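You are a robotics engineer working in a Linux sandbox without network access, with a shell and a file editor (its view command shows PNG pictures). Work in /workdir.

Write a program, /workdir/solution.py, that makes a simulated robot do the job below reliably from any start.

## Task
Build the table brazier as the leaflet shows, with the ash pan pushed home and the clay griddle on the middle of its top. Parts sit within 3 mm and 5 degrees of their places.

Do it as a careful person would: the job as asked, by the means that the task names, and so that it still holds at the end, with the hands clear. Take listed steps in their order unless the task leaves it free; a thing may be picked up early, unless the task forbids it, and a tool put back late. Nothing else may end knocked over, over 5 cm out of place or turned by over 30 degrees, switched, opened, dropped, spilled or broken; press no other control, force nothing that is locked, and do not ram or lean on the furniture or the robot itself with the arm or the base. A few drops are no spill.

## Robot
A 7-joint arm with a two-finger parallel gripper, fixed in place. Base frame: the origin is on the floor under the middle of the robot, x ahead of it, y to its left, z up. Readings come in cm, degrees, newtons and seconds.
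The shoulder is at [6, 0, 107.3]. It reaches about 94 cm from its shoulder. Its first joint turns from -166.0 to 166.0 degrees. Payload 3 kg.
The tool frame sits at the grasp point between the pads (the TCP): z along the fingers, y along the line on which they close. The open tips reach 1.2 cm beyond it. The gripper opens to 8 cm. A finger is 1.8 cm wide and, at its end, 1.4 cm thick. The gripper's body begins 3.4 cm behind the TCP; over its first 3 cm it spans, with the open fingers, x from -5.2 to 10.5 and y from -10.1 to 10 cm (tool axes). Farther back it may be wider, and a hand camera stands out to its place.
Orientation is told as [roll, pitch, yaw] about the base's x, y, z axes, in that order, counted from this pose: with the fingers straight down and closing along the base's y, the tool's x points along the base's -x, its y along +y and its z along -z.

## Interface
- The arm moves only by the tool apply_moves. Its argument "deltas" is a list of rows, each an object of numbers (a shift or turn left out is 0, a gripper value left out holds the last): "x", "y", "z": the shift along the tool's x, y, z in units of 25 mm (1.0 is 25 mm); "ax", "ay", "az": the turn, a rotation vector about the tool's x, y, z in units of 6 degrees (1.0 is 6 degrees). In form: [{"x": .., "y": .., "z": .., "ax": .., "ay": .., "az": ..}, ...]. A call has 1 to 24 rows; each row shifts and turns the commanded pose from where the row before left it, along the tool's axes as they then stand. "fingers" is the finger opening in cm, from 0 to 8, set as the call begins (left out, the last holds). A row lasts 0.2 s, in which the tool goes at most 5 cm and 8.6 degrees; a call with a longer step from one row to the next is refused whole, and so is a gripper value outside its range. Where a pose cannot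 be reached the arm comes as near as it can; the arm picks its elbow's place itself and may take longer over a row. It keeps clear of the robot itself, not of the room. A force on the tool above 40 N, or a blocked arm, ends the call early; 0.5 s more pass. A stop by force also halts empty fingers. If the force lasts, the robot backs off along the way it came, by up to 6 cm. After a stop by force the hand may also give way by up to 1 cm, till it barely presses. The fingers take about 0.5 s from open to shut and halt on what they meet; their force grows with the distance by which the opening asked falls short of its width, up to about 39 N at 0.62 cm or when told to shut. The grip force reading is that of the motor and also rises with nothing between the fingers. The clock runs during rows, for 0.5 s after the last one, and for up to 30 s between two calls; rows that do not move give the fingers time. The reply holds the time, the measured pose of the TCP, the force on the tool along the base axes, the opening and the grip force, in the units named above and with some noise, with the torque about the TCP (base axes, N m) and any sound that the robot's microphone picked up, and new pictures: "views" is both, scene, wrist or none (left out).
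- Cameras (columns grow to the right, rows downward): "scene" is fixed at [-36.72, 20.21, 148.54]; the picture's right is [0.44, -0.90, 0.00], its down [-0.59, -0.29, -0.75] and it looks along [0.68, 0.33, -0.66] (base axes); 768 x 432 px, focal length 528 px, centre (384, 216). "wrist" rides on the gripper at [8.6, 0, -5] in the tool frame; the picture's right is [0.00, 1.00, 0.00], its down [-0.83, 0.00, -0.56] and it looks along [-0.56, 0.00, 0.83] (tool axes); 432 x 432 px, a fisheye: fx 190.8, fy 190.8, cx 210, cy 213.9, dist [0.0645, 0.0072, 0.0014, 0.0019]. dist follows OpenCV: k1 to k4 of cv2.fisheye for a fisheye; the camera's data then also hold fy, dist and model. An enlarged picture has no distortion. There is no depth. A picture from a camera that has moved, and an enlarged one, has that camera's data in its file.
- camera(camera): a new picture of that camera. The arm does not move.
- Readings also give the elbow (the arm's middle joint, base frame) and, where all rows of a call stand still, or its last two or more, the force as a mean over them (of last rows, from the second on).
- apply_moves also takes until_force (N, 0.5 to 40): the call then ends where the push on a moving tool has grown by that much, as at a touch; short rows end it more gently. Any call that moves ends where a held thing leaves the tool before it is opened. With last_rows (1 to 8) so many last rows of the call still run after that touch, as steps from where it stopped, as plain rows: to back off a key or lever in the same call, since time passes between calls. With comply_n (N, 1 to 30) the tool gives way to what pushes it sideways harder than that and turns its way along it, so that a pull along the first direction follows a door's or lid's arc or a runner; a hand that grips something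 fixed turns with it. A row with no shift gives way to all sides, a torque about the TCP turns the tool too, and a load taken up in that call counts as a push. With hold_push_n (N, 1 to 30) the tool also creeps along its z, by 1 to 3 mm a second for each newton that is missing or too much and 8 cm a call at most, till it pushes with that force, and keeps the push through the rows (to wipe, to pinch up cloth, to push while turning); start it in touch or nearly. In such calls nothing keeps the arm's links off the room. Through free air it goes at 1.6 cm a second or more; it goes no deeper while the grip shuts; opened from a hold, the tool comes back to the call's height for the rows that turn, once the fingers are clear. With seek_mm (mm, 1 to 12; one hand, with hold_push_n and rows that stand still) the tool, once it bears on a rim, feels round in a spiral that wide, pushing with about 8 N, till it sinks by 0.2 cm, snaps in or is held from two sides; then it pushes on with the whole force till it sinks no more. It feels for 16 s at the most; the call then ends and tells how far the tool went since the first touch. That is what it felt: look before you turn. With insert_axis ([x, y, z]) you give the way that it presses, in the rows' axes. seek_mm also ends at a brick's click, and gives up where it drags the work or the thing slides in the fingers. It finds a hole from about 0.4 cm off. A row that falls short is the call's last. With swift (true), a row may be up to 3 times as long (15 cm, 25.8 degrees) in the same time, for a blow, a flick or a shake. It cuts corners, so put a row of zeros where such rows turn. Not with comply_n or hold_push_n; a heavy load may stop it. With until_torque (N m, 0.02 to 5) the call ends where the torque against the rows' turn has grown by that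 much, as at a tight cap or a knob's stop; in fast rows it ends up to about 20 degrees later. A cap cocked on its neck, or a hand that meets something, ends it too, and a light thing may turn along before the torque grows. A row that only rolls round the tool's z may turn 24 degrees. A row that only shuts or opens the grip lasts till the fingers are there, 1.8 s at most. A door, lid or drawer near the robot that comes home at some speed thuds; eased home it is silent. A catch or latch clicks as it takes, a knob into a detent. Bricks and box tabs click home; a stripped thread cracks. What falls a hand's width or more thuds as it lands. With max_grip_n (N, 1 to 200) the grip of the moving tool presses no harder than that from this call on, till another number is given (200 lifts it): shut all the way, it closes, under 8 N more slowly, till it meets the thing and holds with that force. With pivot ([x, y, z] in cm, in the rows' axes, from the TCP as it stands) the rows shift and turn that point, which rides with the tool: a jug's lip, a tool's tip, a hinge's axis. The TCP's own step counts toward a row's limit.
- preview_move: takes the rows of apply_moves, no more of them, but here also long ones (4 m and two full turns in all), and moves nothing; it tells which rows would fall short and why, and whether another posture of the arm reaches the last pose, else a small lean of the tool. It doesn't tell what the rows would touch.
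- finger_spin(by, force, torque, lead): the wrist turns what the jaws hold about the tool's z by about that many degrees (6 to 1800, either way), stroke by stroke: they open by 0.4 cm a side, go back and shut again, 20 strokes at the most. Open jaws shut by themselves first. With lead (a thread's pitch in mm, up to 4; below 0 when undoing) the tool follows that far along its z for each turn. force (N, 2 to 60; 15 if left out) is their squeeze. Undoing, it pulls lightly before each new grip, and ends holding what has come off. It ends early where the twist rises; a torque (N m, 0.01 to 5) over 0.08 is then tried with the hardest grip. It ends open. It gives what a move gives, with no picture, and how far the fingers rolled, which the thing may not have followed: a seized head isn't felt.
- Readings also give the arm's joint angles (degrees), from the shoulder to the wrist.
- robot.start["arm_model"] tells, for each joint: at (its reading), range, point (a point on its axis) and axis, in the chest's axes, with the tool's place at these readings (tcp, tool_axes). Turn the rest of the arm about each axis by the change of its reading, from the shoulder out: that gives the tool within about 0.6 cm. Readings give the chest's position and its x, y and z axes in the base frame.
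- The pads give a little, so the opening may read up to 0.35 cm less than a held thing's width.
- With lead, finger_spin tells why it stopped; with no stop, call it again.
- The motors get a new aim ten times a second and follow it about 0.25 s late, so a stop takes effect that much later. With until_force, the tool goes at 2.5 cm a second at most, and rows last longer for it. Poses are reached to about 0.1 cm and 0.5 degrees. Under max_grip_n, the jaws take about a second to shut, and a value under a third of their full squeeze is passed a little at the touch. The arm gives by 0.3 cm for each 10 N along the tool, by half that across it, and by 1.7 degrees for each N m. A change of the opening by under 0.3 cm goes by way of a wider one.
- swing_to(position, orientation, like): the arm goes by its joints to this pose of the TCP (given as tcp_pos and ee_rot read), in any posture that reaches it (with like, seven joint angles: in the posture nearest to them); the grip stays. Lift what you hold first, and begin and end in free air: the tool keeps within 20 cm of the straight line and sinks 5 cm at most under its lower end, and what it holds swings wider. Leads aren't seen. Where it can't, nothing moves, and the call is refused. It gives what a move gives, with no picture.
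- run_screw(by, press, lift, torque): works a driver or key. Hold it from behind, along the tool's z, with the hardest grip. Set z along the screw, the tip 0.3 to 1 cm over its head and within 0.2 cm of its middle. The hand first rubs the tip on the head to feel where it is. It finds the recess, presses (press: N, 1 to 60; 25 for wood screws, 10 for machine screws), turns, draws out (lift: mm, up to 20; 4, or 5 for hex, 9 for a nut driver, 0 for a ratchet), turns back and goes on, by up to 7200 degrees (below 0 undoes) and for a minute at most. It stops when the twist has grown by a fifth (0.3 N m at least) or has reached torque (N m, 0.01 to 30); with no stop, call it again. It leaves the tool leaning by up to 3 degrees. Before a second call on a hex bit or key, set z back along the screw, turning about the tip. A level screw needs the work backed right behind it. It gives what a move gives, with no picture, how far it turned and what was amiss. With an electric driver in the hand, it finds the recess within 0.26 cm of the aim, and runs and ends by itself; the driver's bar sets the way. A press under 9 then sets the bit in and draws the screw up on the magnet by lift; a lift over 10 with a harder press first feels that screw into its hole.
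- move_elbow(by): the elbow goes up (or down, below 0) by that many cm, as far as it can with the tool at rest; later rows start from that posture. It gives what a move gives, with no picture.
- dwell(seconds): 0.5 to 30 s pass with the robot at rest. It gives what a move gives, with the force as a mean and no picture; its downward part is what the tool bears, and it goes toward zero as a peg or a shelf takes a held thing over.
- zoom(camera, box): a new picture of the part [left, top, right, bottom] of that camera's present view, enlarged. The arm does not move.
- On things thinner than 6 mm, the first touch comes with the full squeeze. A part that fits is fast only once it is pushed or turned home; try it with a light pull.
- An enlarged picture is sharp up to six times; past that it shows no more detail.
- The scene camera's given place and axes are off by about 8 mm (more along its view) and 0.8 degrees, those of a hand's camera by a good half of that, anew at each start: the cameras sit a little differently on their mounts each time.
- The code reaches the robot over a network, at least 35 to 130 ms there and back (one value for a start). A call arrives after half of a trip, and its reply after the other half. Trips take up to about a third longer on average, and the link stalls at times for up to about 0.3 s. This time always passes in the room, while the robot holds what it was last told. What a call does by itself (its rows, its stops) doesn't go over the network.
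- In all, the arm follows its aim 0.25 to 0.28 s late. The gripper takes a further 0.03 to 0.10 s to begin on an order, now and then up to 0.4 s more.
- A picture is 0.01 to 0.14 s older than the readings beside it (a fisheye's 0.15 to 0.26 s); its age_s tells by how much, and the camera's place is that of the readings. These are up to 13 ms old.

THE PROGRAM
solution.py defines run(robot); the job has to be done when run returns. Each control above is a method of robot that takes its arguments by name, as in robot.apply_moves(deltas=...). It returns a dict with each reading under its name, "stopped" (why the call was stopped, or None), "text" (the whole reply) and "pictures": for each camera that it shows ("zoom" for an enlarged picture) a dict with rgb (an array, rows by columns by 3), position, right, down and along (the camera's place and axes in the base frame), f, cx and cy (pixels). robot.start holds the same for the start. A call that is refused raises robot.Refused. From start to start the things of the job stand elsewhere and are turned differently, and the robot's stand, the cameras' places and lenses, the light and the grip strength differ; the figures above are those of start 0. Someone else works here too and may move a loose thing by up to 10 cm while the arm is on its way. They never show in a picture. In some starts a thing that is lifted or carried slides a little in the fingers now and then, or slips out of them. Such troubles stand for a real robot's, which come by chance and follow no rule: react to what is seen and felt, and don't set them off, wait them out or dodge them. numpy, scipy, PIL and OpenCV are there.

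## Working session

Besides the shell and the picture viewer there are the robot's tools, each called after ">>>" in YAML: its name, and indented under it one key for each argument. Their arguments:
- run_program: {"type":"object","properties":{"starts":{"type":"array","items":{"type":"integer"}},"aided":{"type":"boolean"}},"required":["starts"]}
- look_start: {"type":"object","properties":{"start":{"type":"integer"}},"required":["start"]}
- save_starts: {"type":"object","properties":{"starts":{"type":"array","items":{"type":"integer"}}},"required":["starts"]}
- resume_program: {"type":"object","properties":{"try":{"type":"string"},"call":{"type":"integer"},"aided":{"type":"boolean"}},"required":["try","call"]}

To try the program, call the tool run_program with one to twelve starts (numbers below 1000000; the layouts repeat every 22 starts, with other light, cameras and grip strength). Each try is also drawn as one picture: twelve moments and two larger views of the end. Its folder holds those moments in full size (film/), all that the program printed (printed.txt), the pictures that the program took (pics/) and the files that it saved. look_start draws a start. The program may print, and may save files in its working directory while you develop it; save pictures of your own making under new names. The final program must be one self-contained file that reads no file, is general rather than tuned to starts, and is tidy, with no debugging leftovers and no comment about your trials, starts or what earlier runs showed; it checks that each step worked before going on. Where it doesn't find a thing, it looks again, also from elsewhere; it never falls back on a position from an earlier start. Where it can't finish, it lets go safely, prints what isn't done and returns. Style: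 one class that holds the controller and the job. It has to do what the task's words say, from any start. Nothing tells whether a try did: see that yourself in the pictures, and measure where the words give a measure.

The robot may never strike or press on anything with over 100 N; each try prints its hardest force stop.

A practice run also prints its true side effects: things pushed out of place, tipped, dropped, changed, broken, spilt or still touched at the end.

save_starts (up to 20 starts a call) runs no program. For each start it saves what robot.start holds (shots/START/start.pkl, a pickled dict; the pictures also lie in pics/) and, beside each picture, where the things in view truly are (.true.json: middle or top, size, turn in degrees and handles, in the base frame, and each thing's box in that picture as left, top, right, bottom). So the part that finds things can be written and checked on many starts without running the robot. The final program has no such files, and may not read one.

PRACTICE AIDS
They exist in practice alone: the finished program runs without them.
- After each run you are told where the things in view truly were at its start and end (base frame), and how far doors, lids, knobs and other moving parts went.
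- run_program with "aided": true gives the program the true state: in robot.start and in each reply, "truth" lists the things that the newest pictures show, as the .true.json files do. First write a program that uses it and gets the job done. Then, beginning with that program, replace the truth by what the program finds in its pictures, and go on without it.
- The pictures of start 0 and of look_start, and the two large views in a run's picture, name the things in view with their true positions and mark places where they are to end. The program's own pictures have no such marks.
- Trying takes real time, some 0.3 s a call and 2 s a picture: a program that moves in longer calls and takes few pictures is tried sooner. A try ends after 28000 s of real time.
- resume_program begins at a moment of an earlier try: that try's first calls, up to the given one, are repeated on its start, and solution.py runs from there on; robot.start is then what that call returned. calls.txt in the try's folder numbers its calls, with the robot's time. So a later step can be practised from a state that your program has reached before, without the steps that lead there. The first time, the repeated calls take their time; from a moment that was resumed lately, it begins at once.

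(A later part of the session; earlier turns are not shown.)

```bash
cd /workdir; cat src/i_look.py src/j_plan.py
```

```text
    # ------------------------------------------------------------ looking

    def view_of(self, picture, name):
        seat = shift(*picture["position"])
        seat[:3, :3] = Rotation.from_matrix(np.c_[picture["right"], picture["down"], picture["along"]]).as_matrix()
        if name == "wrist":
            self.bias = inverse(self.reading()) @ seat @ inverse(CAMERA_MOUNT)
        boxes = hand_boxes(self.reply["grip_width"])
        return Record(rgb=cv2.GaussianBlur(picture["rgb"].astype(np.float32), (0, 0), 0.7), name=name, seat=seat,
                      f=picture["f"], cx=picture["cx"], cy=picture["cy"], dist=picture.get("dist"),
                      cone=np.cos(np.radians(61)), camera=seat @ self.lenses[name],
                      hand=(self.tool(), np.delete(boxes, [3, 4], 0) if name == "wrist" else boxes))

    def enlarge(self, view, points):
        """An enlargement round these points, as a list of one view or none."""
        local = carry(inverse(view.camera), points)
        pixels = project(view, local)
        pixels = pixels[in_picture(view, local, pixels, 0)]
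        if len(pixels) < 2:
            return []
        size = np.array(view.rgb.shape[1::-1])
        half = np.clip(np.ptp(pixels, axis=0).max() / 2 + 10, 36, 160)
        centre = np.clip((pixels.min(0) + pixels.max(0)) / 2, half, size - half)
        box = [int(value) for value in np.r_[centre - half, centre + half]]
        return [self.view_of(self.robot.zoom(camera=view.name, box=box)["pictures"]["zoom"], view.name)]

    def look(self, *targets):
        """The hand camera's view, and an enlargement of each set of points."""
        self.rest(views="wrist")
        view = self.view_of(self.reply["pictures"]["wrist"], "wrist")
        return [view] + [close for points in targets for close in self.enlarge(view, points)]

    def stance(self, target, distance, azimuth, elevation):
        """The tool pose from which the hand camera sees a point well clear of the fingers."""
        bearing = heading(target - self.arm.points[0]) + azimuth
        return (shift(*target) @ turn(Z, bearing) @ turn(Y, elevation - 65) @ DOWN @ turn(Y, -25)
                @ shift(z=-distance) @ turn(Y, 25) @ shift(*-CAMERA_MOUNT[:3, 3]))

    def look_round(self, target, stances, *targets):
        """Views of a point from those of the stances that the arm can take."""
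        views = []
        for stance in stances:
            pose = self.stance(target, *stance)
            if self.ease([[pose]], 8, blocks_of(self.others()))[0] > 0.7:
                self.travel(pose)
                views += self.look(*targets)
        return views

    def find_base(self):
        scene = self.robot.start["pictures"]["scene"]
        aim = scene["position"] + np.multiply(scene["along"], (TABLE_GUESS - scene["position"][2]) / scene["along"][2])
        shoulder = shift(*self.arm.points[0])
        for swing, radius in ((0, 50), (-25, 55), (25, 45), (-55, 50), (55, 50)):
            self.travel(shoulder @ turn(Z, heading(aim - shoulder[:3, 3]) + swing) @ shift(radius, 0, 5) @ DOWN, fingers=8.0)
            views = self.look()
            base = search(views, "base", np.r_[self.tool()[:2, 3], TABLE_GUESS], 28, [])
            if base and base.score > SURE["base"]:
                return base, views
        raise RuntimeError("the base is nowhere to be seen")

    def calibrate(self):
        """Measures the base, and with it how the cameras sit. Gives the views that it took."""
        self.base, views = self.find_base()
        base = self.base
        leaflet = thing("leaflet", base.pose @ LEAFLET)
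        self.things = [base, leaflet]
        stances = ((23, 80, 62), (22, 0, 85), (26, 0, 48), (23, -80, 62))
        views += self.look_round(carry(base.pose, (0, 0, 7)), stances, points_of(base))
        base.pose, lens = fit(views[1:], base.part, base.pose, (2, 2, 2, 0, 0, 10), ROUGH + FINE, [],
                              lens_freedom=(0.5, 0.5, 0.5, 1, 1, 1))
        self.lenses["wrist"] = lens
        for view in views:
            view.camera = view.seat @ lens
        if support(views[1:], base.part, base.pose, [])[0] < SURE["base"]:
            raise RuntimeError("the base could not be measured")
        leaflet.pose, _ = fit(views, leaflet.part, base.pose @ LEAFLET, (2, 2, 0.1, 3, 0.1, 3), (2.5, 2) + ROUGH,
                              screens_of([base]))
        return views

    def missing(self):
        kinds = list(KIT)
        for item in self.things:
            if item.kind in kinds:
                kinds.remove(item.kind)
        return kinds

    def spot(self, views, centre, radius):
        """Adds those of the missing parts that the views show."""
        wide = [view for view in views if view.dist is not None]
        for kind in self.missing():
            item = search(wide, kind, centre, radius, self.others())
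            if item and item.score > SURE.get(kind, 0.42):
                self.things.append(item)

    def survey(self, views):
        """Looks over the table until the whole kit is found."""
        rounds = ((((20, 2), (30, -45, 75)), ((32, 8), (34, 0, 60)), ((20, 4), (31, 45, 68))),
                  (((-20, 3), (32, 0, 75)), ((18, -3), (26, 0, 88)), ((36, 0), (30, -30, 72)), ((22, 12), (30, 20, 65))),
                  (((-22, 8), (28, 40, 65)), ((0, 12), (27, -60, 75)), ((20, -4), (27, -70, 60)), ((38, 0), (28, 40, 65))))
        for spots in rounds:
            if self.missing():
                for (x, y), stance in spots:
                    views = views + self.look_round(carry(self.base.pose, (x, y, 0)), [stance])
                self.spot(views, carry(self.base.pose, (10, 3, 0)), 45)
        self.ground = footprint(self.things)

    def viewpoint(self, item, tried):
        """The stance that shows most of an item, and from a side that was not yet tried."""
        target, points = middle(item), points_of(item)[::7]
        options = [self.stance(target, distance, azimuth, elevation) for distance in (20, 26)
                   for azimuth in range(-90, 91, 30) for elevation in (45, 60, 75)]
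        merits = np.minimum(self.ease([[pose] for pose in options], 8, blocks_of(self.others())), 1.4)
        for n, pose in enumerate(options):
            eye = carry(pose, CAMERA_MOUNT[:3, 3])
            seen = 1 - hidden(points, eye, screens_of(self.others(item))).mean()
            fresh = min([np.linalg.norm(unit(eye - target) - unit(old - target)) for old in tried] + [0.6])
            merits[n] += 3 * seen + 3 * fresh - np.linalg.norm(eye - target) / 20 - 9 * (merits[n] < 0.6)
        return options[int(np.argmax(merits))]

    def remeasure(self, item, views):
        """Corrects an item's pose from fresh views. Tells whether it is still about there."""
        screens = screens_of(self.others(item))
        found = settled(views, item, ROUGH[2:] + FINE[3:], screens)
        found.placed = item.placed
        latest = settled([view for view in views if np.array_equal(view.seat, views[-1].seat)], found, (), screens)
        sure = SURE.get(item.kind, 0.42)
        if found.score < sure or latest.count > 40 and latest.score < 0.8 * sure:
            return False
        item.pose = found.pose
        return True

    def locate(self, item):
        """Looks at an item and corrects its pose. Gives the views."""
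        views, tried = [], []
        for _ in range(3):
            self.travel(self.viewpoint(item, tried))
            views += self.look(points_of(item))
            tried.append(views[-1].camera[:3, 3])
            if item.placed:
                self.follow_base(views)
            if self.remeasure(item, views):
                return views
        raise RuntimeError(f"the {item.kind} is not to be seen")

    def from_afar(self, item):
        """The fixed camera's view of an item, trued up on the base, as a list of one view or none."""
        base = self.base
        whole = self.view_of(self.robot.start["pictures"]["scene"], "scene")
        points = np.r_[points_of(item), points_of(base)]
        views = self.enlarge(whole, np.r_[points + 2 * Z, points - 2 * Z])
        screens = screens_of(self.things, base)
        grid = sorted(product(np.arange(-2, 2.1, 0.5), repeat=2), key=np.linalg.norm)
        for view in views:
            for pitch, yaw in grid:
                view.camera = view.seat @ self.lenses["scene"] @ turn(X, pitch) @ turn(Y, yaw)
                view.camera = view.camera @ fit([view], base.part, base.pose, np.zeros(6), ROUGH[1:] + FINE[4:], screens,
                                                lens_freedom=(0.5, 0.5, 1, 1, 1, 0.7))[1]
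                share, count = support([view], base.part, base.pose, screens)
                if share > 0.5 and count > 60:
                    self.lenses["scene"] = inverse(view.seat) @ view.camera
                    return [view]
        return []

    def follow_base(self, views):
        """Corrects the pose of the base, and of all that is built on it."""
        base = self.base
        pose, _ = fit(views, base.part, base.pose, (0.3, 0.3, 0.03, 0, 0, 1), ROUGH[3:] + FINE[3:],
                      screens_of(self.things, base))
        moved = pose @ inverse(base.pose)
        for item in self.things:
            if item.placed or item is base:
                item.pose = moved @ item.pose

    def sight(self, over_base=True):
        """Measures how the held item sits in the fingers, and the base in the same pictures."""
        item, tool = self.held, self.tool()
        posts = points_of(self.base)[self.base.part.points[:, 2] > POST_TOP - 0.1]
        views = self.look(np.r_[points_of(item), posts]) if over_base else self.look()
        tool = self.tool()
        item.pose = tool @ item.in_hand
        if over_base:
            self.follow_base(views)
            views += self.from_afar(item)
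        screens, tips, best = screens_of(self.things, item), tool @ shift(z=PAD), None
        for angle in (0, 7, -7, 14, -14, 22, -22, 30, -30):
            guess = tips @ turn(Y, angle) @ inverse(tips) @ item.pose
            pose, _ = fit(views, item.part, guess, item.grip.play, ROUGH[2:4] + FINE, screens, tips)
            share = support(views, item.part, pose, screens)[0] - abs(angle) / 400
            if best is None or share > best[0]:
                best = share, pose
            if best[0] > 0.65:
                break
        item.pose, item.in_hand = best[1], inverse(tool) @ best[1]
        return views

    # ------------------------------------------------------------ planning

    def holds(self, item, poses, grips):
        """For each pose of an item and each grip, how well the hand comes to it from above."""
        chains = [[shift(z=z) @ pose @ grip.pose for z in (0, 3, 6)] for pose in poses for grip in grips]
        merits = self.ease(chains, [grip.opening for grip in grips] * len(poses), blocks_of(self.others(item)))
        return merits.reshape(len(poses), len(grips))

    def fittings(self, item, places, need):
        """The grips in which an item can be brought to one of these places, each with its place and merit."""
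        grips = [Record(**vars(grip), place=place @ twin)
                 for grip in grips_for(item) for place in places for twin in SYMMETRY[item.kind]]
        chains = [[pose @ grip.carried for pose in way_home(item.kind, self.base.pose @ grip.place)] for grip in grips]
        for grip, merit in zip(grips, self.ease(chains, [grip.opening for grip in grips], blocks_of(self.others(item)))):
            grip.merit = merit
        return [grip for grip in grips if grip.merit > need]

    def best_grip(self, item, grips, need):
        """The best of these grips among those that reach the item where it is, or None."""
        ranked = [(min(merit, grip.merit) + (merit + grip.merit) / 10 - grip.cost
                   - gap(item.pose, self.base.pose @ grip.place)[1] / 900, grip)
                  for grip, merit in zip(grips, self.holds(item, [item.pose], grips)[0]) if merit > need]
        return max(ranked, key=lambda option: option[0])[1] if ranked else None

    def free(self, item, poses, margin):
        """Those of the poses in which an item rests on the table, clear of all else."""
        obstacles, centre = blocks_of(self.others(item)), carry(inverse(item.pose), middle(item))
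        return [pose for pose in poses
                if cv2.pointPolygonTest(self.ground, tuple(carry(pose, centre)[:2]), True) > 3
                and clearance(blocks_at(pose, item.part.boxes), obstacles) > margin]

    def slide_for(self, item, grips, need):
        """The shortest slide that brings an item within reach of one of the grips: a press and a shift, or None."""
        obstacles = blocks_of(self.others(item))
        presses = presses_for(item, outward(self.arm, item.pose), heading(self.base.pose[:3, 0]))
        for press, merit in zip(presses, self.holds(item, [np.eye(4)], presses)[0]):
            press.merit = min(merit, 1) - press.cost if merit > need else -9
        presses = sorted((press for press in presses if press.merit > -9), key=lambda press: -press.merit)[:80]
        margin = min(0.8, clearance(blocks_of([item]), obstacles)) - 0.2
        ways, best = [self.base.pose[:3, :3] @ turn(Z, angle)[:3, 0] for angle in range(0, 360, 15)], (-9, None)
        for length in np.arange(2, 27, 2) if presses else ():
            ways = [way for way in ways if self.free(item, [shift(*length * way) @ item.pose], margin)]
            if not ways or best[0] > 1.2 - length / 20:
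                break
            poses = [shift(*length * way) @ item.pose for way in ways]
            merits = np.minimum(self.holds(item, poses, grips), 1.2).max(1)
            for n in np.argsort(-merits)[:4]:
                if merits[n] > need and merits[n] - length / 20 > best[0]:
                    chains = [[shift(*part * length * ways[n]) @ press.pose for part in (1, 0.66, 0.33)] for press in presses]
                    usable = np.flatnonzero(self.ease(chains, 0, obstacles) > need)
                    if len(usable):
                        best = merits[n] - length / 20, (presses[usable[0]].pose, length * ways[n])
        return best[1]

    def stopover_for(self, item, grips, need):
        """A grip and a pose at which to put an item down, so that one of these grips reaches it; or None."""
        firsts = grips_for(item)
        firsts = [grip for grip, merit in zip(firsts, self.holds(item, [item.pose], firsts)[0]) if merit > need]
        centre = np.r_[middle(item)[:2], self.table()]
        level = turn(Z, -heading(item.pose[:3, 0])) @ shift(*-centre) @ item.pose
        poses = self.free(item, [self.base.pose @ shift(x, y) @ turn(Z, yaw) @ level for x in range(-40, 51, 3)
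                                 for y in range(-20, 31, 3) for yaw in range(0, 360, 30)] if firsts else [], 1.2)
        poses.sort(key=lambda pose: np.linalg.norm(pose[:2, 3] - item.pose[:2, 3]) + gap(pose, item.pose)[1] / 20)
        best = None
        for batch in (poses[n:n + 30] for n in range(0, len(poses), 30)):
            for pose, later in zip(batch, self.holds(item, batch, grips).max(1)):
                if later > (best[0] if best else need):
                    merits = self.holds(item, [pose], firsts)[0]
                    n = np.argmax(np.minimum(merits, 1) - [grip.cost / 2 for grip in firsts] - 9 * (merits < need))
                    if min(later, merits[n]) > (best[0] if best else need):
                        best = min(later, merits[n]), firsts[n], pose
            if best and best[0] > 0.9:
                break
        return best and best[1:]
```

```bash
cd /workdir; cat src/k_handle.py src/l_job.py; cat work/make.py work/debug.py work/lg.sh work/show.sh
```

```text
    # ------------------------------------------------------------ handling

    def take(self, item, grip, views):
        """Grips an item and lifts it clear."""
        self.travel(shift(z=6) @ item.pose @ grip.pose, fingers=float(grip.opening))
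        if not self.remeasure(item, views + self.look(points_of(item))):
            raise RuntimeError(f"the {item.kind} is no longer where it was")
        goal = item.pose @ grip.pose
        if not (self.glide(shift(z=2.5) @ goal, until_force=6) and self.step(goal[:3, 3] - self.tool()[:3, 3], 0.4, until_force=5)):
            raise RuntimeError(f"the hand met something on the way to the {item.kind}")
        self.rest(4, fingers=0.0)
        if not 0.3 * grip.width < self.reply["grip_width"] < grip.width + 0.3 or self.reply["grip_width"] < grip.width - 0.5:
            raise RuntimeError(f"the fingers did not get the {item.kind}")
        off = inverse(goal) @ self.tool()
        kept = np.r_[off[:3, 3], rotation_vector(off)] * (1, 0, 1, 0, 1, 0)
        self.held, item.grip, item.origin, item.placed = item, grip, item.pose, False
        item.in_hand = inverse(grip.carried @ nudge(kept))
        height = ENTRIES[item.kind] + 1.2 if self.on_base(item) else 6 if lies(item) else 3
        if not self.step(height * Z, 0.5, until_force=15):
            raise RuntimeError(f"the {item.kind} did not come free")
        if grip.width > 0.5:
            self.sight(over_base=False)

    def on_base(self, item):
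        return np.abs(carry(inverse(self.base.pose), middle(item))[:2]).max() < 7.5

    def servo(self, pose, tolerance=0.045):
        """Brings the held item to a pose, correcting until its lowest points are there."""
        item = self.held
        points = item.part.points[item.part.points[:, 2] < item.part.points[:, 2].min() + 0.05]
        slack = tolerance * np.array([3 if item.kind.endswith("wall") else 1, 1, 3])
        for attempt in range(7):
            error = (carry(inverse(pose) @ item.pose, points) - points).mean(0)
            if gap(pose, item.pose)[1] > 0.35 + 0.05 * attempt:
                self.glide(pose @ inverse(item.in_hand), 0.4, until_force=6)
            elif np.any(np.abs(error) > slack):
                self.step(-pose[:3, :3] @ np.where(np.abs(error) > 0.2, error, 0.65 * error), 0.4, until_force=6)
            else:
                break

    def enter(self, place):
        """Brings the held item's lower edge in between the posts or over the pins, feeling for the way."""
        item = self.held
        rim = ENTRIES[item.kind]
        for number, offset in enumerate(trials(item.kind)):
            if number < 2:
                self.sight()
            self.servo(shift(z=rim + 0.35) @ self.base.pose @ place @ offset)
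            if self.step(-0.95 * Z, 0.08, until_force=3) and self.step(-0.1 * Z, until_force=3):
                return
            self.step(0.45 * Z)
        raise RuntimeError(f"the {item.kind} does not go in")

    def sink(self, level):
        """Lowers the held item till it rests, which should be at about this height."""
        item = self.held
        for _ in range(4):
            above = item.pose[2, 3] - level
            if above > 0.7 and not self.step(-(above - 0.45) * Z, 0.4, until_force=6):
                self.rest(4, comply_n=1.5)
            elif not self.step(-(item.pose[2, 3] - level + 0.5) * Z, 0.1, until_force=4) and item.pose[2, 3] < level + 0.35:
                return
        raise RuntimeError(f"the {item.kind} does not come to rest where it should")

    def let_go(self):
        item, self.held = self.held, None
        self.rest(3, fingers=float(item.grip.opening))
        back = self.tool() @ shift(z=-0.8)
        self.send([back] + between(back, shift(z=5) @ back, 1.5, 6), until_force=10)

    def fit_in(self, place):
        """Brings the held item to its place on the base and lets go."""
        item = self.held
        self.travel(way_home(item.kind, self.base.pose @ place)[0] @ inverse(item.in_hand))
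        if item.kind == "ash pan":
            self.sight()
            outside, _, inside = way_home(item.kind, self.base.pose @ place)
            self.servo(outside, 0.06)
            if not self.step(inside[:3, 3] - outside[:3, 3], 0.3, until_force=5):
                raise RuntimeError("the ash pan does not go through the notch")
            place = place @ shift(y=-PAN_SHORT)
        elif item.kind == "griddle":
            self.sight()
            self.servo(shift(z=0.5) @ self.base.pose @ place)
        else:
            self.enter(place)
        self.sink((self.base.pose @ place)[2, 3])
        self.let_go()
        item.pose, item.placed = self.base.pose @ place, True

    def put_down(self, pose):
        """Sets the held item down on the table."""
        item = self.held
        self.travel(shift(z=3) @ pose @ inverse(item.in_hand))
        self.sink(pose[2, 3])
        self.let_go()
        item.pose = pose

    def push_home(self, pan):
        """Pushes the ash pan in with the shut fingers until it stops."""
        home = self.base.pose @ PLACES[pan.kind]
        short = -carry(inverse(home), pan.pose[:3, 3])[1]
        chains = [[shift(z=z) @ home @ shift(y=-y) @ push for y, z in ((short + 1, 3), (short + 1, 0), (-0.2, 0))]
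                  for push in pushes()]
        above, start, _ = chains[np.argmax(self.ease(chains, 0, blocks_of(self.others(pan))))]
        self.travel(above, fingers=0.0)
        if self.glide(start, 0.8, until_force=6) and self.step(home[:3, 1] * (short + 0.4), 0.3, until_force=5):
            self.step(home[:3, 1] * 1.0, 0.08, until_force=3.5)
        pan.pose = home @ shift(y=min(0, carry(inverse(home), self.tool()[:3, 3])[1] - carry(inverse(home), start[:3, 3])[1] - short - 1))
        self.step(-2 * home[:3, 1] + Z)

    def slide(self, item, press, offset, views):
        """Bears on an item with the shut fingers and slides it over the table."""
        press = inverse(item.pose) @ press
        self.travel(shift(z=6) @ item.pose @ press, fingers=0.0)
        if not self.remeasure(item, views + self.look(points_of(item))):
            raise RuntimeError(f"the {item.kind} is no longer where it was")
        goal = item.pose @ press
        if (not self.glide(shift(z=0.6) @ goal, 0.8, until_force=6) or self.step(-1.1 * Z, 0.1, until_force=4)
                or self.tool()[2, 3] > goal[2, 3] + 0.4):
            raise RuntimeError(f"the fingers did not come to bear on the {item.kind}")
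        start = self.tool()
        self.step(-0.3 * Z, 0.1)
        self.step(offset, 0.4, until_force=15)
        item.pose = shift(*(self.tool()[:2, 3] - start[:2, 3])) @ item.pose
        self.step(4 * Z, 1.0)

    # ------------------------------------------------------------ the job

    def home_of(self, item, places):
        """The one of these places in which an item sits, or None."""
        for place, twin in product(places, SYMMETRY[item.kind]):
            goal = self.base.pose @ place @ twin
            if np.linalg.norm(middle(item) - middle(thing(item.kind, goal))) < 0.25 and gap(goal, item.pose)[1] < 2.5:
                return place
        return None

    def advance(self, item, places, views):
        """Takes an item to one of the places, or else to where it can be taken from."""
        if item.kind == "ash pan" and item.placed:
            return self.push_home(item)
        for need in (0.7, 0.3, 0.1):
            grips = self.fittings(item, places, need)
            grip = grips and self.best_grip(item, grips, need)
            if grip:
                self.take(item, grip, views)
                return self.fit_in(grip.place)
            slide = grips and item.kind in ("handle wall", "grate") and self.slide_for(item, grips, need)
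            if slide:
                return self.slide(item, *slide, views)
            stopover = grips and not item.kind.endswith("wall") and self.stopover_for(item, grips, need)
            if stopover:
                self.take(item, stopover[0], views)
                return self.put_down(stopover[1])
        raise RuntimeError(f"the hand cannot get at the {item.kind}")

    def install(self, item, places):
        """Works on an item until it is seen to sit in one of the places, and gives that place."""
        for _ in range(6):
            views = self.locate(item)
            place = self.home_of(item, places)
            if place is not None:
                item.placed = True
                return place
            self.advance(item, places, views)
        raise RuntimeError(f"the {item.kind} is not in its place")

    def loose(self, kind):
        return [item for item in self.things if item.kind == kind and not item.placed]

    def side_walls(self):
        """The two handle walls. One that hangs by its handle goes in more easily on the left."""
        left, right = WALL_PLACES["left"], WALL_PLACES["right"]
        walls = self.loose("handle wall")
        walls.sort(key=lambda wall: lies(wall) + (lies(wall) and not self.best_grip(wall, self.fittings(wall, [left], 0.3), 0.3)))
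        if walls and not self.on_base(walls[0]) and len(walls) == 2:
            if lies(walls[0]) and not self.best_grip(walls[0], self.fittings(walls[0], [right], 0.7), 0.7):
                self.install(walls[0], [left])
            self.install(walls[0], [right])
        for wall in self.loose("handle wall"):
            self.install(wall, [left])

    def build(self):
        self.survey(self.calibrate())
        for kind in ("pierced wall", "handle wall", "draught wall", "ash pan", "grate", "pot frame", "griddle"):
            if kind == "handle wall":
                self.side_walls()
            for item in self.loose(kind):
                self.install(item, [PLACES[kind]])


def run(robot):
    Builder(robot).build()
import sys,glob,pickle,base64
src=''.join(open(f).read() for f in sorted(glob.glob('/workdir/src/*.py')))
a=sys.argv[1:]
if 'final' not in a:
    src+=open('/workdir/work/debug.py').read()
    for x in a:
        if x.endswith('.py'): src+=open(x).read()
        if ':' in x:
            run,call=x.split(':')
            st=pickle.load(open(f'/workdir/runs/{run}/state{call}.pkl','rb'))
            from dev import load
            st['arm']=vars(load('a','e')['arm_from'](pickle.load(open('/workdir/shots/0/start.pkl','rb'))))
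            src=src.replace('self.arm = arm_from(robot.start)','self.arm = None')
            src+=f'RESUME=({call},{base64.b64encode(pickle.dumps(st))!r})\n'
open('/workdir/solution.py','w').write(src)
compile(src,'s','exec');print(len(src.split('\n')),'lines')


# ================================================================ development only
import pickle, time, traceback, os
_LOG = open('log.txt', 'w'); _N = [0]; _CALLS = [0]; _B = [None]
def _log(*a): print(*a, file=_LOG, flush=True)
def _rel(P, ref=None):
    if ref is None: ref = _B[0].base.pose if _B[0].base else np.eye(4)
    D = inverse(ref) @ P
    return '(%.2f %.2f %.2f | %.1f %.1f %.1f)' % (*D[:3, 3], *Rotation.from_matrix(D[:3, :3]).as_euler('xyz', degrees=True))
def _overlay(v, things):
    im = np.clip(v.rgb[..., ::-1], 0, 255).astype(np.uint8).copy()
    im = cv2.resize(im, None, fx=1.5, fy=1.5, interpolation=cv2.INTER_CUBIC)
    for o in things:
        m = match(v, v.camera, o.part, o.pose, screens_of(things, o), 0.1)
        if m is None: continue
        hit = (m.clear > 0.12) & (np.abs(m.offsets) < np.maximum(1.1, 0.06 * m.scale))
        for p, h in zip(m.pixels, hit): cv2.circle(im, tuple(np.round(((p + .5) * 1.5 - .5) * 8).astype(int)), 8, (0, 255, 0) if h else (255, 0, 255), -1, cv2.LINE_AA, 3)
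    return im
def _save(label, views, things):
    ims = [_overlay(v, things) for v in views[-6:]]
    if not ims: return
    h = max(i.shape[0] for i in ims)
    _N[0] += 1; name = 'd%03d_%s' % (_N[0], label.replace(' ', '_'))
    cv2.imwrite(name + '.jpg', np.hstack([np.pad(i, ((0, h - i.shape[0]), (0, 0), (0, 0))) for i in ims]))
    pickle.dump(([dict(vars(v), rgb=np.round(v.rgb).astype(np.uint8)) for v in views], _state(_B[0])), open(name + '.pkl', 'wb'))
    return name
def _state(b):
    return dict(lenses=b.lenses, bias=b.bias, things=[{k: (vars(v) if isinstance(v, Record) else v) for k, v in vars(t).items() if k != 'part'} for t in b.things],
                held=[t is b.held for t in b.things], rest={k: v for k, v in vars(b).items() if k not in ('robot', 'reply', 'arm', 'bias', 'lenses', 'things', 'base', 'held', 'scene', 'calibrate', 'survey')})
class _Robot:
    def __init__(s, r): s.r = r; s.start = r.start; s.Refused = r.Refused
    def __getattr__(s, n):
        def f(**k):
            r = getattr(s.r, n)(**k); _CALLS[0] += 1
            if n not in ('zoom', 'camera', 'preview_move'):
                T = shift(*r['tcp_pos']); T[:3, :3] = Rotation.from_euler('xyz', r['ee_rot'], degrees=True).as_matrix()
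                _log('   #%d t%.1f %s%s %s' % (_CALLS[0], r['t'], n[:5], len(k.get('deltas', '')), {a: (round(v, 2) if isinstance(v, float) else v) for a, v in k.items() if a != 'deltas'}), _rel(T), 'F', r.get('mean force', r['ft_force']), 'T', r['wrist_torque'], 'w', r['grip_width'], r['grasp_force'],
                     'q', np.round(r['joint angles']).astype(int).tolist() if len(k.get('deltas', '')) > 6 else '', r['stopped'] or '',
                     ' '.join(l for l in r['text'].split('\n') if any(w in l for w in ('reach', 'sound', 'heard', 'thud', 'click', 'short'))))
            if r.get('truth'): _B[0]._truth = r['truth']
            return r
        return f
def _truth_of(kind):
    return [(t['centre'], t['yaw'], t['tilt']) for t in getattr(_B[0], '_truth', []) if kind in t['name']]
def _wrap(name, before=None, after=None):
    f = getattr(Builder, name, None)
    if f is None: return
    def g(self, *a, **k):
        ctx = before(self, *a, **k) if before else None
        try: r = f(self, *a, **k)
        except RuntimeError as e:
            if not getattr(e, 'told', 0): _log('RAISE in', name, e); e.told = 1
            raise
        if after: after(self, ctx, r, *a, **k)
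        return r
    setattr(Builder, name, g)
_VIEWS = [[]]
_wrap('look', after=lambda s, c, r, *a, **k: _VIEWS.__setitem__(0, r))
_wrap('calibrate', after=lambda s, c, r: _log('CAL', _rel(s.base.pose, np.eye(4)), 'lens', _rel(s.lenses['wrist'], np.eye(4)), _rel(s.lenses['scene'], np.eye(4))))
_wrap('spot', after=lambda s, c, r, views, *a: _log('SPOT', _save('spot', [v for v in views if v.dist is not None], s.things), 'missing', s.missing(), *['\n     %s %.2f %s' % (t.kind, getattr(t, 'score', 0), _rel(t.pose)) for t in s.things]))
_wrap('remeasure', before=lambda s, it, v, *a, **k: it.pose, after=lambda s, c, r, it, v, *a, **k: _log('REMEASURE', it.kind, r, _rel(it.pose), 'change', _rel(it.pose, c), 'mid', middle(it).round(2), _truth_of(it.kind), _save('re_' + it.kind, v, s.things)))
def _sight(s, c, r, *a, **k):
    it = s.held
    _log('SIGHT', it.kind, 'base', _rel(s.base.pose, c[1]), 'item', _rel(it.pose), 'from grip', _rel(it.in_hand @ it.grip.carried, np.eye(4)), ['%.2f/%d' % support([v], it.part, it.pose, screens_of(s.things, it)) for v in r], middle(it).round(2), _truth_of(it.kind), _save('sight_' + it.kind, r, s.things))
_wrap('sight', before=lambda s, *a, **k: (s.held.in_hand, s.base.pose), after=_sight)
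_wrap('slide', before=lambda s, it, press, off, *a: _log('SLIDE', it.kind, _rel(press @ DOWN), off.round(1)))
_wrap('glide', after=lambda s, c, r, *a, **k: _log('      @', _rel(s.held.pose)) if s.held else None)
_wrap('route', after=lambda s, c, r, *a: _log('   route %.1f %d' % (r[0], len(r[1]))) if r[0] < -0.2 else None)
_wrap('take', before=lambda s, it, grip, *a: _log('TAKE', it.kind, _rel(grip.pose @ DOWN, np.eye(4))))
def _install(s, it, *a, **k):
    _log('INSTALL', getattr(it, 'kind', it), 'call', _CALLS[0], 'cpu %.0f' % time.process_time()); pickle.dump(_state(s), open('state%d.pkl' % _CALLS[0], 'wb'))
_wrap('install', before=_install)
for _n in ('travel', 'enter', 'sink', 'let_go', 'locate', 'advance'): _wrap(_n)
def run(robot):
    b = _B[0] = Builder(_Robot(robot)); t0 = time.time()
    try:
        if RESUME:
            import base64
            st = pickle.loads(base64.b64decode(RESUME[1])); _CALLS[0] = RESUME[0]
            b.lenses, b.bias = st['lenses'], st['bias']; vars(b).update(st['rest']); b.arm = Record(**st['arm'])
            b.things = [Record(part=SHAPES[t['kind']], **{k: (Record(**v) if isinstance(v, dict) else v) for k, v in t.items()}) for t in st['things']]
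            b.base = b.things[0]
            b.survey = b.calibrate = lambda *a: []
            if b.ground is None: b.ground = footprint(b.things)
            b.robot.start = dict(b.robot.start, pictures=robot.camera(camera='scene')['pictures'])
        EXPERIMENT(b)
    except Exception:
        traceback.print_exc(file=_LOG); print(traceback.format_exc()[-100:])
    print('calls', _CALLS[0], 't', b.reply['t'], 'real %.0f cpu %.0f' % (time.time() - t0, time.process_time()))
def EXPERIMENT(b): b.build()
RESUME = None
#!/bin/bash
# usage: lg.sh runprefix [from-regex] [lines] [width]; calls are joined with the held pose
cd /workdir/runs/$1*; python3 - "$2" "${3:-80}" "${4:-200}" <<'P'
import sys,re
L=[]
for l in open('log.txt').read().split('\n'):
    if re.match(r'  File|    [a-z~^]| {6,}[~^]',l) or "'views'" in l: continue
    l=re.sub(r'; the commanded pose.*?one| T \[.*?\]| q +(?=$| )|apply|\{\}|\'','',l).replace('until_force','uf').replace('the force on the tool changed by as much as asked','F').replace('stopped in row','STOP')
    if l.startswith('      @') and L: L[-1]=re.sub(r'\(.*?\)','@'+l[8:],L[-1],1)
    else: L.append(re.sub(' +',' ',l))
k=next((i for i,l in enumerate(L) if re.search(sys.argv[1],l)),0)
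print('\n'.join(l[:int(sys.argv[3])] for l in L[k:k+int(sys.argv[2])]))
P
#!/bin/bash
# usage: show.sh run glob cols scale
cd /workdir/runs/$1*; python3 /workdir/work/mont.py /workdir/work/m1.png ${3:-2} ${4:-0.5} $2
```

```bash
cd /workdir; cat src/d_vision.py src/f_find.py
```

```text
# ---------------------------------------------------------------- pictures

def ramp(value, none, full):
    return np.clip((value - none) / (full - none), 0, 1)


def tint_maps(rgb):
    """For each tint, how well the colours go with it, from 0 to 1."""
    logs = np.log(rgb + 6.0)
    red, yellow = logs[..., 0] - logs[..., 1], logs[..., 1] - logs[..., 2]
    light = rgb.mean(-1)
    grey = ramp(red, 0.30, 0.18) * ramp(red, -0.25, -0.12) * ramp(yellow, 0.24, 0.14)
    maps = {ANY: np.ones_like(red),
            BLUE: ramp(-red - yellow, 0.05, 0.35),
            RED: ramp(red - yellow, 0.15, 0.4) * ramp(red, 0.3, 0.55),
            CLAY: ramp(red, 0.30, 0.42) * ramp(red - yellow, 0.65, 0.45) * ramp(red - yellow, -0.15, 0.0),
            IRON: grey * ramp(light, 165, 125),
            METAL: np.maximum(grey, 0.35),
            PAPER: ramp(yellow, 0.19, 0.12) * ramp(np.abs(red), 0.25, 0.15) * ramp(light, 120, 160),
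            SHINE: ramp(np.abs(yellow), 0.24, 0.14) * ramp(red, 0.25, 0.15) * ramp(light, 105, 150)}
    return np.stack([maps[tint] for tint in sorted(maps)], -1).astype(np.float32)


def project(view, points):
    """Pixels of points that are given in the camera's frame."""
    x, y, z = np.moveaxis(points, -1, 0)
    if view.dist is None:
        scale = view.f / np.maximum(z, 1e-3)
    else:
        radius = np.maximum(np.hypot(x, y), 1e-9)
        angle = np.arctan2(radius, z)
        scale = view.f * angle * np.polyval([*view.dist[::-1], 1], angle * angle) / radius
    return np.stack([view.cx + scale * x, view.cy + scale * y], -1)


def in_picture(view, points, pixels, margin):
    height, width = view.rgb.shape[:2]
    u, v = np.moveaxis(pixels, -1, 0)
    inside = (u > margin) & (v > margin) & (u < width - margin - 1) & (v < height - margin - 1)
    return inside & (points[..., 2] > view.cone * np.linalg.norm(points, axis=-1))


def sample(image, pixels):
    pixels = pixels.astype(np.float32)
    return cv2.remap(image, pixels[..., 0], pixels[..., 1], cv2.INTER_LINEAR,
                     borderMode=cv2.BORDER_REPLICATE)


def crossed(boxes, eye, points):
    """For each point and box: does the box stand between the point and the eye?"""
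    ray = (eye - points).astype(np.float32)
    ray[np.abs(ray) < 1e-6] = 1e-6
    enter, leave = np.float32(0.004), np.float32(1)
    for axis in range(3):
        a, b = ((boxes[:, side, axis].astype(np.float32) - points[:, axis, None].astype(np.float32))
                / ray[:, axis, None] for side in (0, 1))
        enter, leave = np.maximum(enter, np.minimum(a, b)), np.minimum(leave, np.maximum(a, b))
    return enter < leave


def hidden(points, eye, screens):
    """Which points the screens (pairs of pose and boxes) hide from the eye."""
    result = np.zeros(len(points), bool)
    for pose, boxes in screens:
        back = inverse(pose)
        result |= crossed(boxes, carry(back, eye), carry(back, points)).any(1)
    return result


def outline(view, camera, part, pose, screens):
    """The points of a part that make up its outline in a view: numbers, pixels, outward normals."""
    to_camera = inverse(camera) @ pose
    eye = inverse(to_camera)[:3, 3]
    sight = eye - part.points
    faces = (np.sum(sight * part.first, 1) > 0) != (np.sum(sight * part.second, 1) > 0)
    index = np.flatnonzero(faces)
    points = carry(to_camera, part.points[index])
    index = index[in_picture(view, points, project(view, points), 4)]
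    covered = crossed(part.boxes, eye, part.points[index]) & (part.owners[index, None] != part.box_owners)
    index = index[~covered.any(1)]
    index = index[~hidden(carry(pose, part.points[index]), camera[:3, 3], screens)]
    points = part.points[index]
    pixels = project(view, carry(to_camera, points))
    along = project(view, carry(to_camera, points + 0.02 * part.tangents[index])) - pixels
    normals = unit(along[:, ::-1] * (1, -1))
    out = np.cross(part.tangents[index], unit(sight[index]))
    out *= np.sign(np.sum(out * (part.first[index] + part.second[index]), 1))[:, None]
    step = np.sum((project(view, carry(to_camera, points + 0.02 * unit(out))) - pixels) * normals, 1)
    return index, pixels, normals * np.sign(step)[:, None], np.maximum(np.abs(step) / 0.02, 1e-3)


def find_edges(view, pixels, normals, tints, reach):
    """Looks across an outline for the step from the part's tint to another.

    Gives each step's offset along the normal (pixels) and how clear it is (0 to 1).
    """
    span = int(np.ceil(min(reach.max(), 60))) + 4
    steps = np.arange(-span, span + 1.0)
    lines = pixels[:, None] + steps[None, :, None] * normals[:, None]
    side = 1.2 * (normals[:, ::-1] * (1, -1))[:, None]
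    colours = sum(sample(view.rgb, lines + k * side) for k in (-1, 0, 1)) / 3
    own = np.take_along_axis(tint_maps(colours), tints[:, None, None], 2)[..., 0]
    slope = np.linalg.norm(colours[:, 2:] - colours[:, :-2], axis=2)
    before, here, after = slope[:, 1:-3], slope[:, 2:-2], slope[:, 3:-1]
    inner = np.max([own[:, :-6], own[:, 1:-5], own[:, 2:-4] * (tints == SHINE)[:, None]], 0)
    outer = np.where((tints == ANY)[:, None], 0.5, np.minimum(own[:, 6:], own[:, 5:-1]))
    clear = here ** 2 / (here ** 2 + 18.0 ** 2) * inner * (1 - 0.6 * outer)
    clear *= (here >= before) & (here > after)
    offsets = steps[3:-3] + 0.5 * (before - after) / np.minimum(before + after - 2 * here, -1e-6)
    near = np.exp(-(steps[3:-3] / reach[:, None]) ** 2) * (np.abs(steps[3:-3]) <= reach[:, None] + 1)
    best = np.argmax(clear * near * np.sqrt(here), 1)[:, None]
    pick = lambda values: np.take_along_axis(values, best, 1)[:, 0]
    return np.clip(pick(offsets), -span, span), pick(clear * (near > 0))


def match(view, camera, part, pose, screens, reach):
    """Pairs a part's outline with the edges in a view, up to `reach` cm from it."""
    index, pixels, normals, scale = outline(view, camera, part, pose, screens + [view.hand])
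    if len(index) < 3:
        return None
    offsets, clear = find_edges(view, pixels, normals, part.tints[index], np.maximum(reach * scale, 2.5))
    return Record(index=index, pixels=pixels, normals=normals, scale=scale, offsets=offsets, clear=clear)


def support(views, part, pose, screens):
    """The share of a part's visible outline that lies on edges, and the number of points in that outline."""
    found = [match(view, view.camera, part, pose, screens, 0.1) for view in views]
    hits = [(m.clear > 0.12) & (np.abs(m.offsets) < np.maximum(1.1, 0.06 * m.scale)) for m in found if m]
    hits = np.concatenate(hits + [[False]])
    return float(hits.mean()), len(hits)


def fit(views, part, pose, freedom, reaches, screens, pivot=None, lens_freedom=None):
    """Moves a part until its outline lies on the edges in the views.

    `freedom` tells how far (cm, degrees) it may well be off along and about the axes of `pivot`.
    With `lens_freedom`, the camera's seat on the hand is corrected too. Gives both results.
    """
    pivot = pose if pivot is None else pivot
    spread = np.r_[freedom, np.zeros(6) if lens_freedom is None else lens_freedom]
    stiffness = 1 / np.maximum(spread * np.tile(np.repeat([1, np.pi / 180], 3), 2), 1e-6) ** 2
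    local, state = inverse(pivot) @ pose, np.zeros(12)
    for reach in reaches:
        pose = pivot @ nudge(state[:6]) @ local
        square, pull = np.diag(stiffness), -stiffness * state
        for view in views:
            camera = view.camera @ nudge(state[6:])
            m = match(view, camera, part, pose, screens, reach)
            if m is None:
                continue
            world = carry(pose, part.points[m.index])
            points = carry(inverse(camera), world)
            slope = np.stack([np.sum((project(view, points + 1e-3 * axis) - m.pixels) * m.normals, 1)
                              for axis in np.eye(3)], 1) / 1e-3
            own = slope @ camera[:3, :3].T @ pivot[:3, :3]
            lever = carry(inverse(pivot), world) - state[:3]
            rows = np.c_[own, np.cross(lever, own), -slope, -np.cross(points, slope)]
            weight = m.clear / (1 + (m.offsets / np.maximum(0.5 * reach * m.scale, 0.8)) ** 2) ** 2
            weight /= 3 + (m.scale * (0.03 + 0.4 * reach)) ** 2
            square += rows.T @ (rows * weight[:, None])
            pull += rows.T @ (weight * m.offsets)
        state += np.linalg.solve(square, pull)
    return pivot @ nudge(state[:6]) @ local, nudge(state[6:])


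def filling(part):
    """Points inside a part, with their tints and their weights."""
    inside, tints = [], []
    for (low, high), owner in zip(part.boxes, part.box_owners):
        counts = np.maximum(1, np.round((high - low) / 0.7)).astype(int)
        lattice = np.stack(np.meshgrid(*[(np.arange(n) + 0.5) / n for n in counts]), -1).reshape(-1, 3)
        inside.append(low + lattice * (high - low))
        tints += [part.tints[part.owners == owner][0]] * len(lattice)
    inside, tints = np.concatenate(inside), np.array(tints)
    weights = np.bincount(tints)[tints] ** -0.8 * np.select([tints == ANY, tints == METAL], [0.001, 0.4], 1)
    return inside, tints, weights / weights.sum()


def tinted(views, part, pose, screens):
    """How well the colours where a part should show go with its tints, from 0 to 1."""
    points, tints, weights = (values[::3] for values in filling(part))
    points, total, seen = carry(pose, points), 0.0, 1e-3
    for view in views:
        local = carry(inverse(view.camera), points)
        pixels = project(view, local)
        vote = weights * in_picture(view, local, pixels, 1) * ~hidden(points, view.camera[:3, 3], screens + [view.hand])
        total += vote @ tint_maps(sample(view.rgb, pixels[None]))[0, np.arange(len(tints)), tints]
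        seen += vote.sum()
    return total / seen


def stencil(part, rest):
    """Points that should show a resting part's tints, and, weighted below zero, points that should not."""
    inside, tints, weights = filling(part)
    inside = carry(rest, inside)
    around = (inside[:, None] + 1.1 * np.array([X, Y, -X, -Y])).reshape(-1, 3)
    free = np.ones(len(around), bool)
    for height in (-0.6, 0, 0.6):
        local = carry(inverse(rest), around + height * Z)[:, None]
        free &= ~np.all((local > part.boxes[:, 0] - 0.4) & (local < part.boxes[:, 1] + 0.4), 2).any(1)
    against = np.repeat(weights, 4)[free]
    return (np.r_[inside, around[free]], np.r_[tints, np.repeat(tints, 4)[free]],
            np.r_[weights, -0.5 * against / against.sum()])


def uncovered(view, screens):
    """1 for the pixels that show none of the screens, else 0."""
    mask = np.ones(view.rgb.shape[:2], np.float32)
    lattice = np.array(list(product((0, 0.5, 1), repeat=3)))
    for pose, boxes in screens:
        for low, high in boxes:
            points = carry(inverse(view.camera) @ pose, low + lattice * (high - low))
            pixels = project(view, points[points[:, 2] > 0])
            if len(pixels) > 2:
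                cv2.fillConvexPoly(mask, cv2.convexHull(np.round(pixels).astype(np.int32)), 0)
    return mask


def likely_poses(views, part, rest, yaws, centre, radius, screens, count=20):
    """Places round `centre` at which the views agree on a part's tints, the best first."""
    cell, storey = 0.4, 0.8
    points, tints, weights = stencil(part, rest)
    half = int(np.linalg.norm(points[:, :2], axis=1).max() / cell) + 2
    cells = int(radius / cell)
    line = np.arange(-cells - half, cells + half + 1) * cell
    storeys = (points[:, 2] // storey).astype(int)
    maps = [(np.log(0.1 + tint_maps(view.rgb)), uncovered(view, screens + [view.hand])) for view in views]
    layers = []
    for number, tint in set(zip(storeys, tints)):
        chosen = (storeys == number) & (tints == tint)
        grid = np.stack(np.meshgrid(line, line, points[chosen, 2].mean()), -1)[:, :, 0] + centre
        total, seen = 0.3 * np.log(0.2), 0.3
        for view, (logs, mask) in zip(views, maps):
            local = carry(inverse(view.camera), grid)
            pixels = project(view, local)
            vote = sample(mask, pixels) * in_picture(view, local, pixels, 1)
            total, seen = total + vote * sample(logs[..., tint], pixels), seen + vote
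        layers.append(((np.exp(total / seen) - 0.1).astype(np.float32), chosen))
    peaks = []
    for yaw in yaws:
        spots = np.round(carry(turn(Z, yaw), points)[:, :2] / cell).astype(int) + half
        score = 0
        for layer, chosen in layers:
            mask = np.zeros((2 * half + 1, 2 * half + 1), np.float32)
            np.add.at(mask, (spots[chosen, 1], spots[chosen, 0]), weights[chosen])
            score = score + cv2.matchTemplate(layer, mask, cv2.TM_CCORR)
        for row, column in np.argwhere((score == cv2.dilate(score, np.ones((5, 5)))) & (score > 0.1)):
            place = centre + cell * np.array([column - cells, row - cells, 0])
            peaks.append((score[row, column], yaw, place))
    kept = []
    for score, yaw, place in sorted(peaks, key=lambda peak: -peak[0]):
        if all(np.linalg.norm(place - other) > 1.5 or abs(wrap(yaw - angle)) > 16 for angle, other in kept):
            kept.append((yaw, place))
            if len(kept) == count:
                break
    return [shift(*place) @ turn(Z, yaw) @ rest for yaw, place in kept]


# ---------------------------------------------------------------- finding the parts

ROUGH, FINE = (1.5, 1.1, 0.8, 0.6, 0.4, 0.3, 0.2), (0.5, 0.4, 0.3, 0.2, 0.15, 0.1, 0.07, 0.05)
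FLAT, IN_SLOT, PROPPED = (3, 3, 0.01, 0, 0, 20), (3, 2, 0.01, 0.4, 0, 10), (3, 3, 1, 10, 8, 20)
BUILT_IN = (0.3, 0.3, 0.3, 1.5, 1.5, 3)
SLOT = np.array([[(-7.5, -0.8, -0.1), (7.5, 0.8, 1.4)]])
IN_RACK = shift(z=RACK_FLOOR)
HANDLE_ON_TOP = shift(0, 4.35, 2.43) @ turn(X, 105)
RESTS = {"base": [(np.eye(4), 360)], "ash pan": [(shift(y=-4.65), 360)], "grate": [(np.eye(4), 180)],
         "pot frame": [(np.eye(4), 90)], "griddle": [(np.eye(4), 180)], "draught wall": [(IN_RACK, 180)],
         "handle wall": [(HANDLE_ON_TOP, 360)]}


def thing(kind, pose):
    return Record(kind=kind, part=SHAPES[kind], pose=pose, placed=False)


def middle(item):
    return carry(item.pose, (item.part.boxes.min((0, 1)) + item.part.boxes.max((0, 1))) / 2)


def points_of(item):
    return carry(item.pose, item.part.points)


def lies(item):
    return item.kind.endswith("wall") and slant(item.pose[:3, 2]) > 30


def screens_of(things, *left_out):
    return [(other.pose, other.part.boxes) for other in things if all(other is not item for item in left_out)]


def settled(views, item, reaches, screens):
    """The item as it fits the views best, resting as it does now, with its share of matched outline."""
    if item.placed:
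        freedom, pivot = BUILT_IN, shift(*middle(item))
    elif lies(item):
        freedom, pivot = PROPPED, item.pose @ shift(z=WALL_HEIGHT / 2) @ turn(X, -90)
    elif item.kind.endswith("wall"):
        freedom, pivot = IN_SLOT, item.pose
        screens = screens + [(item.pose, SLOT)]
    else:
        freedom, pivot = FLAT, shift(*middle(item))
    result = thing(item.kind, fit(views, item.part, item.pose, freedom, reaches, screens, pivot)[0])
    share, count = support(views, item.part, result.pose, screens)
    result.count = count
    result.tint = tinted(views, item.part, result.pose, screens)
    result.score = share * count / (count + 15) * ramp(result.tint, 0, 0.7)
    return result


def twins(item):
    """Poses in which a part looks nearly as it does in this one."""
    if item.kind == "griddle":
        moves = [turn(Z, angle) for angle in range(0, 180, 12)]
    elif item.kind in ("base", "grate"):
        moves = QUARTERS
    elif item.kind == "handle wall" and lies(item):
        about = shift(*middle(item))
        return [about @ quarter @ inverse(about) @ item.pose for quarter in QUARTERS]
    elif item.kind == "handle wall":
        moves = QUARTERS[::2]
    elif item.kind == "ash pan":
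        moves = [np.eye(4), shift(y=12) @ turn(Z, 180)]
    else:
        moves = QUARTERS[:1]
    return [item.pose @ move for move in moves]


def nearest(views, point, count):
    """The views that show a point best."""
    def remoteness(view):
        local = carry(inverse(view.camera), point)
        return np.linalg.norm(local) + 100 * (not in_picture(view, local, project(view, local), 25) or local[1] > 0.3 * local[2])
    return sorted(views, key=remoteness)[:count]


def overlaps(item, others):
    """Does the item take up room that another thing has?"""
    blocks = blocks_at(item.pose, item.part.boxes)
    return any(np.linalg.norm(middle(other) - middle(item)) < 1.5
               or clearance(blocks, blocks_at(other.pose, other.part.boxes)) < -0.7
               for other in others if "rack" not in (item.kind, other.kind))


def best_of(views, kind, guesses, others):
    """The best of the fits that begin at these guesses, or None."""
    screens = screens_of(others)

    def ranked(poses, reaches):
        items = [thing(kind, pose) for pose in poses]
        items = [settled(nearest(views, middle(item), 4), item, reaches, screens) for item in items]
        return sorted((item for item in items if not overlaps(item, others)), key=lambda item: -item.score)

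    first = ranked(guesses, ROUGH)[:2]
    second = ranked([pose for item in first for pose in twins(item)], ROUGH[1:] + FINE[4:6])
    return second[0] if second else None


def search(views, kind, centre, radius, others):
    """The likeliest part of this kind round a point on the table, or None."""
    wide = [view for view in views if view.dist is not None]
    screens = screens_of([other for other in others if other.kind != "rack"])
    guesses = [pose for rest, period in RESTS.get(kind, ())
               for pose in likely_poses(wide, SHAPES[kind], rest, np.arange(0, period, 10), centre, radius, screens)]
    racked = [other for other in others if other.kind.endswith("wall") and not lies(other) and not other.placed]
    for wall in racked[:1]:
        level = shift(*wall.pose[:3, 3]) @ turn(Z, heading(wall.pose[:3, 0]))
        for half in QUARTERS[::2]:
            if kind == "rack":
                guesses += [level @ half @ shift(0, -slot, -RACK_FLOOR) for slot in RACK_SLOTS]
            elif kind.endswith("wall"):
                guesses += [level @ shift(y=y) @ half for y in np.arange(-12, 12.1, 1.2) if abs(y) > 2]
    if kind == "base":
        guesses += [pose @ turn(Z, angle) for pose in guesses[:3] for angle in range(10, 90, 10)]
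    return best_of(views, kind, guesses, others)
```

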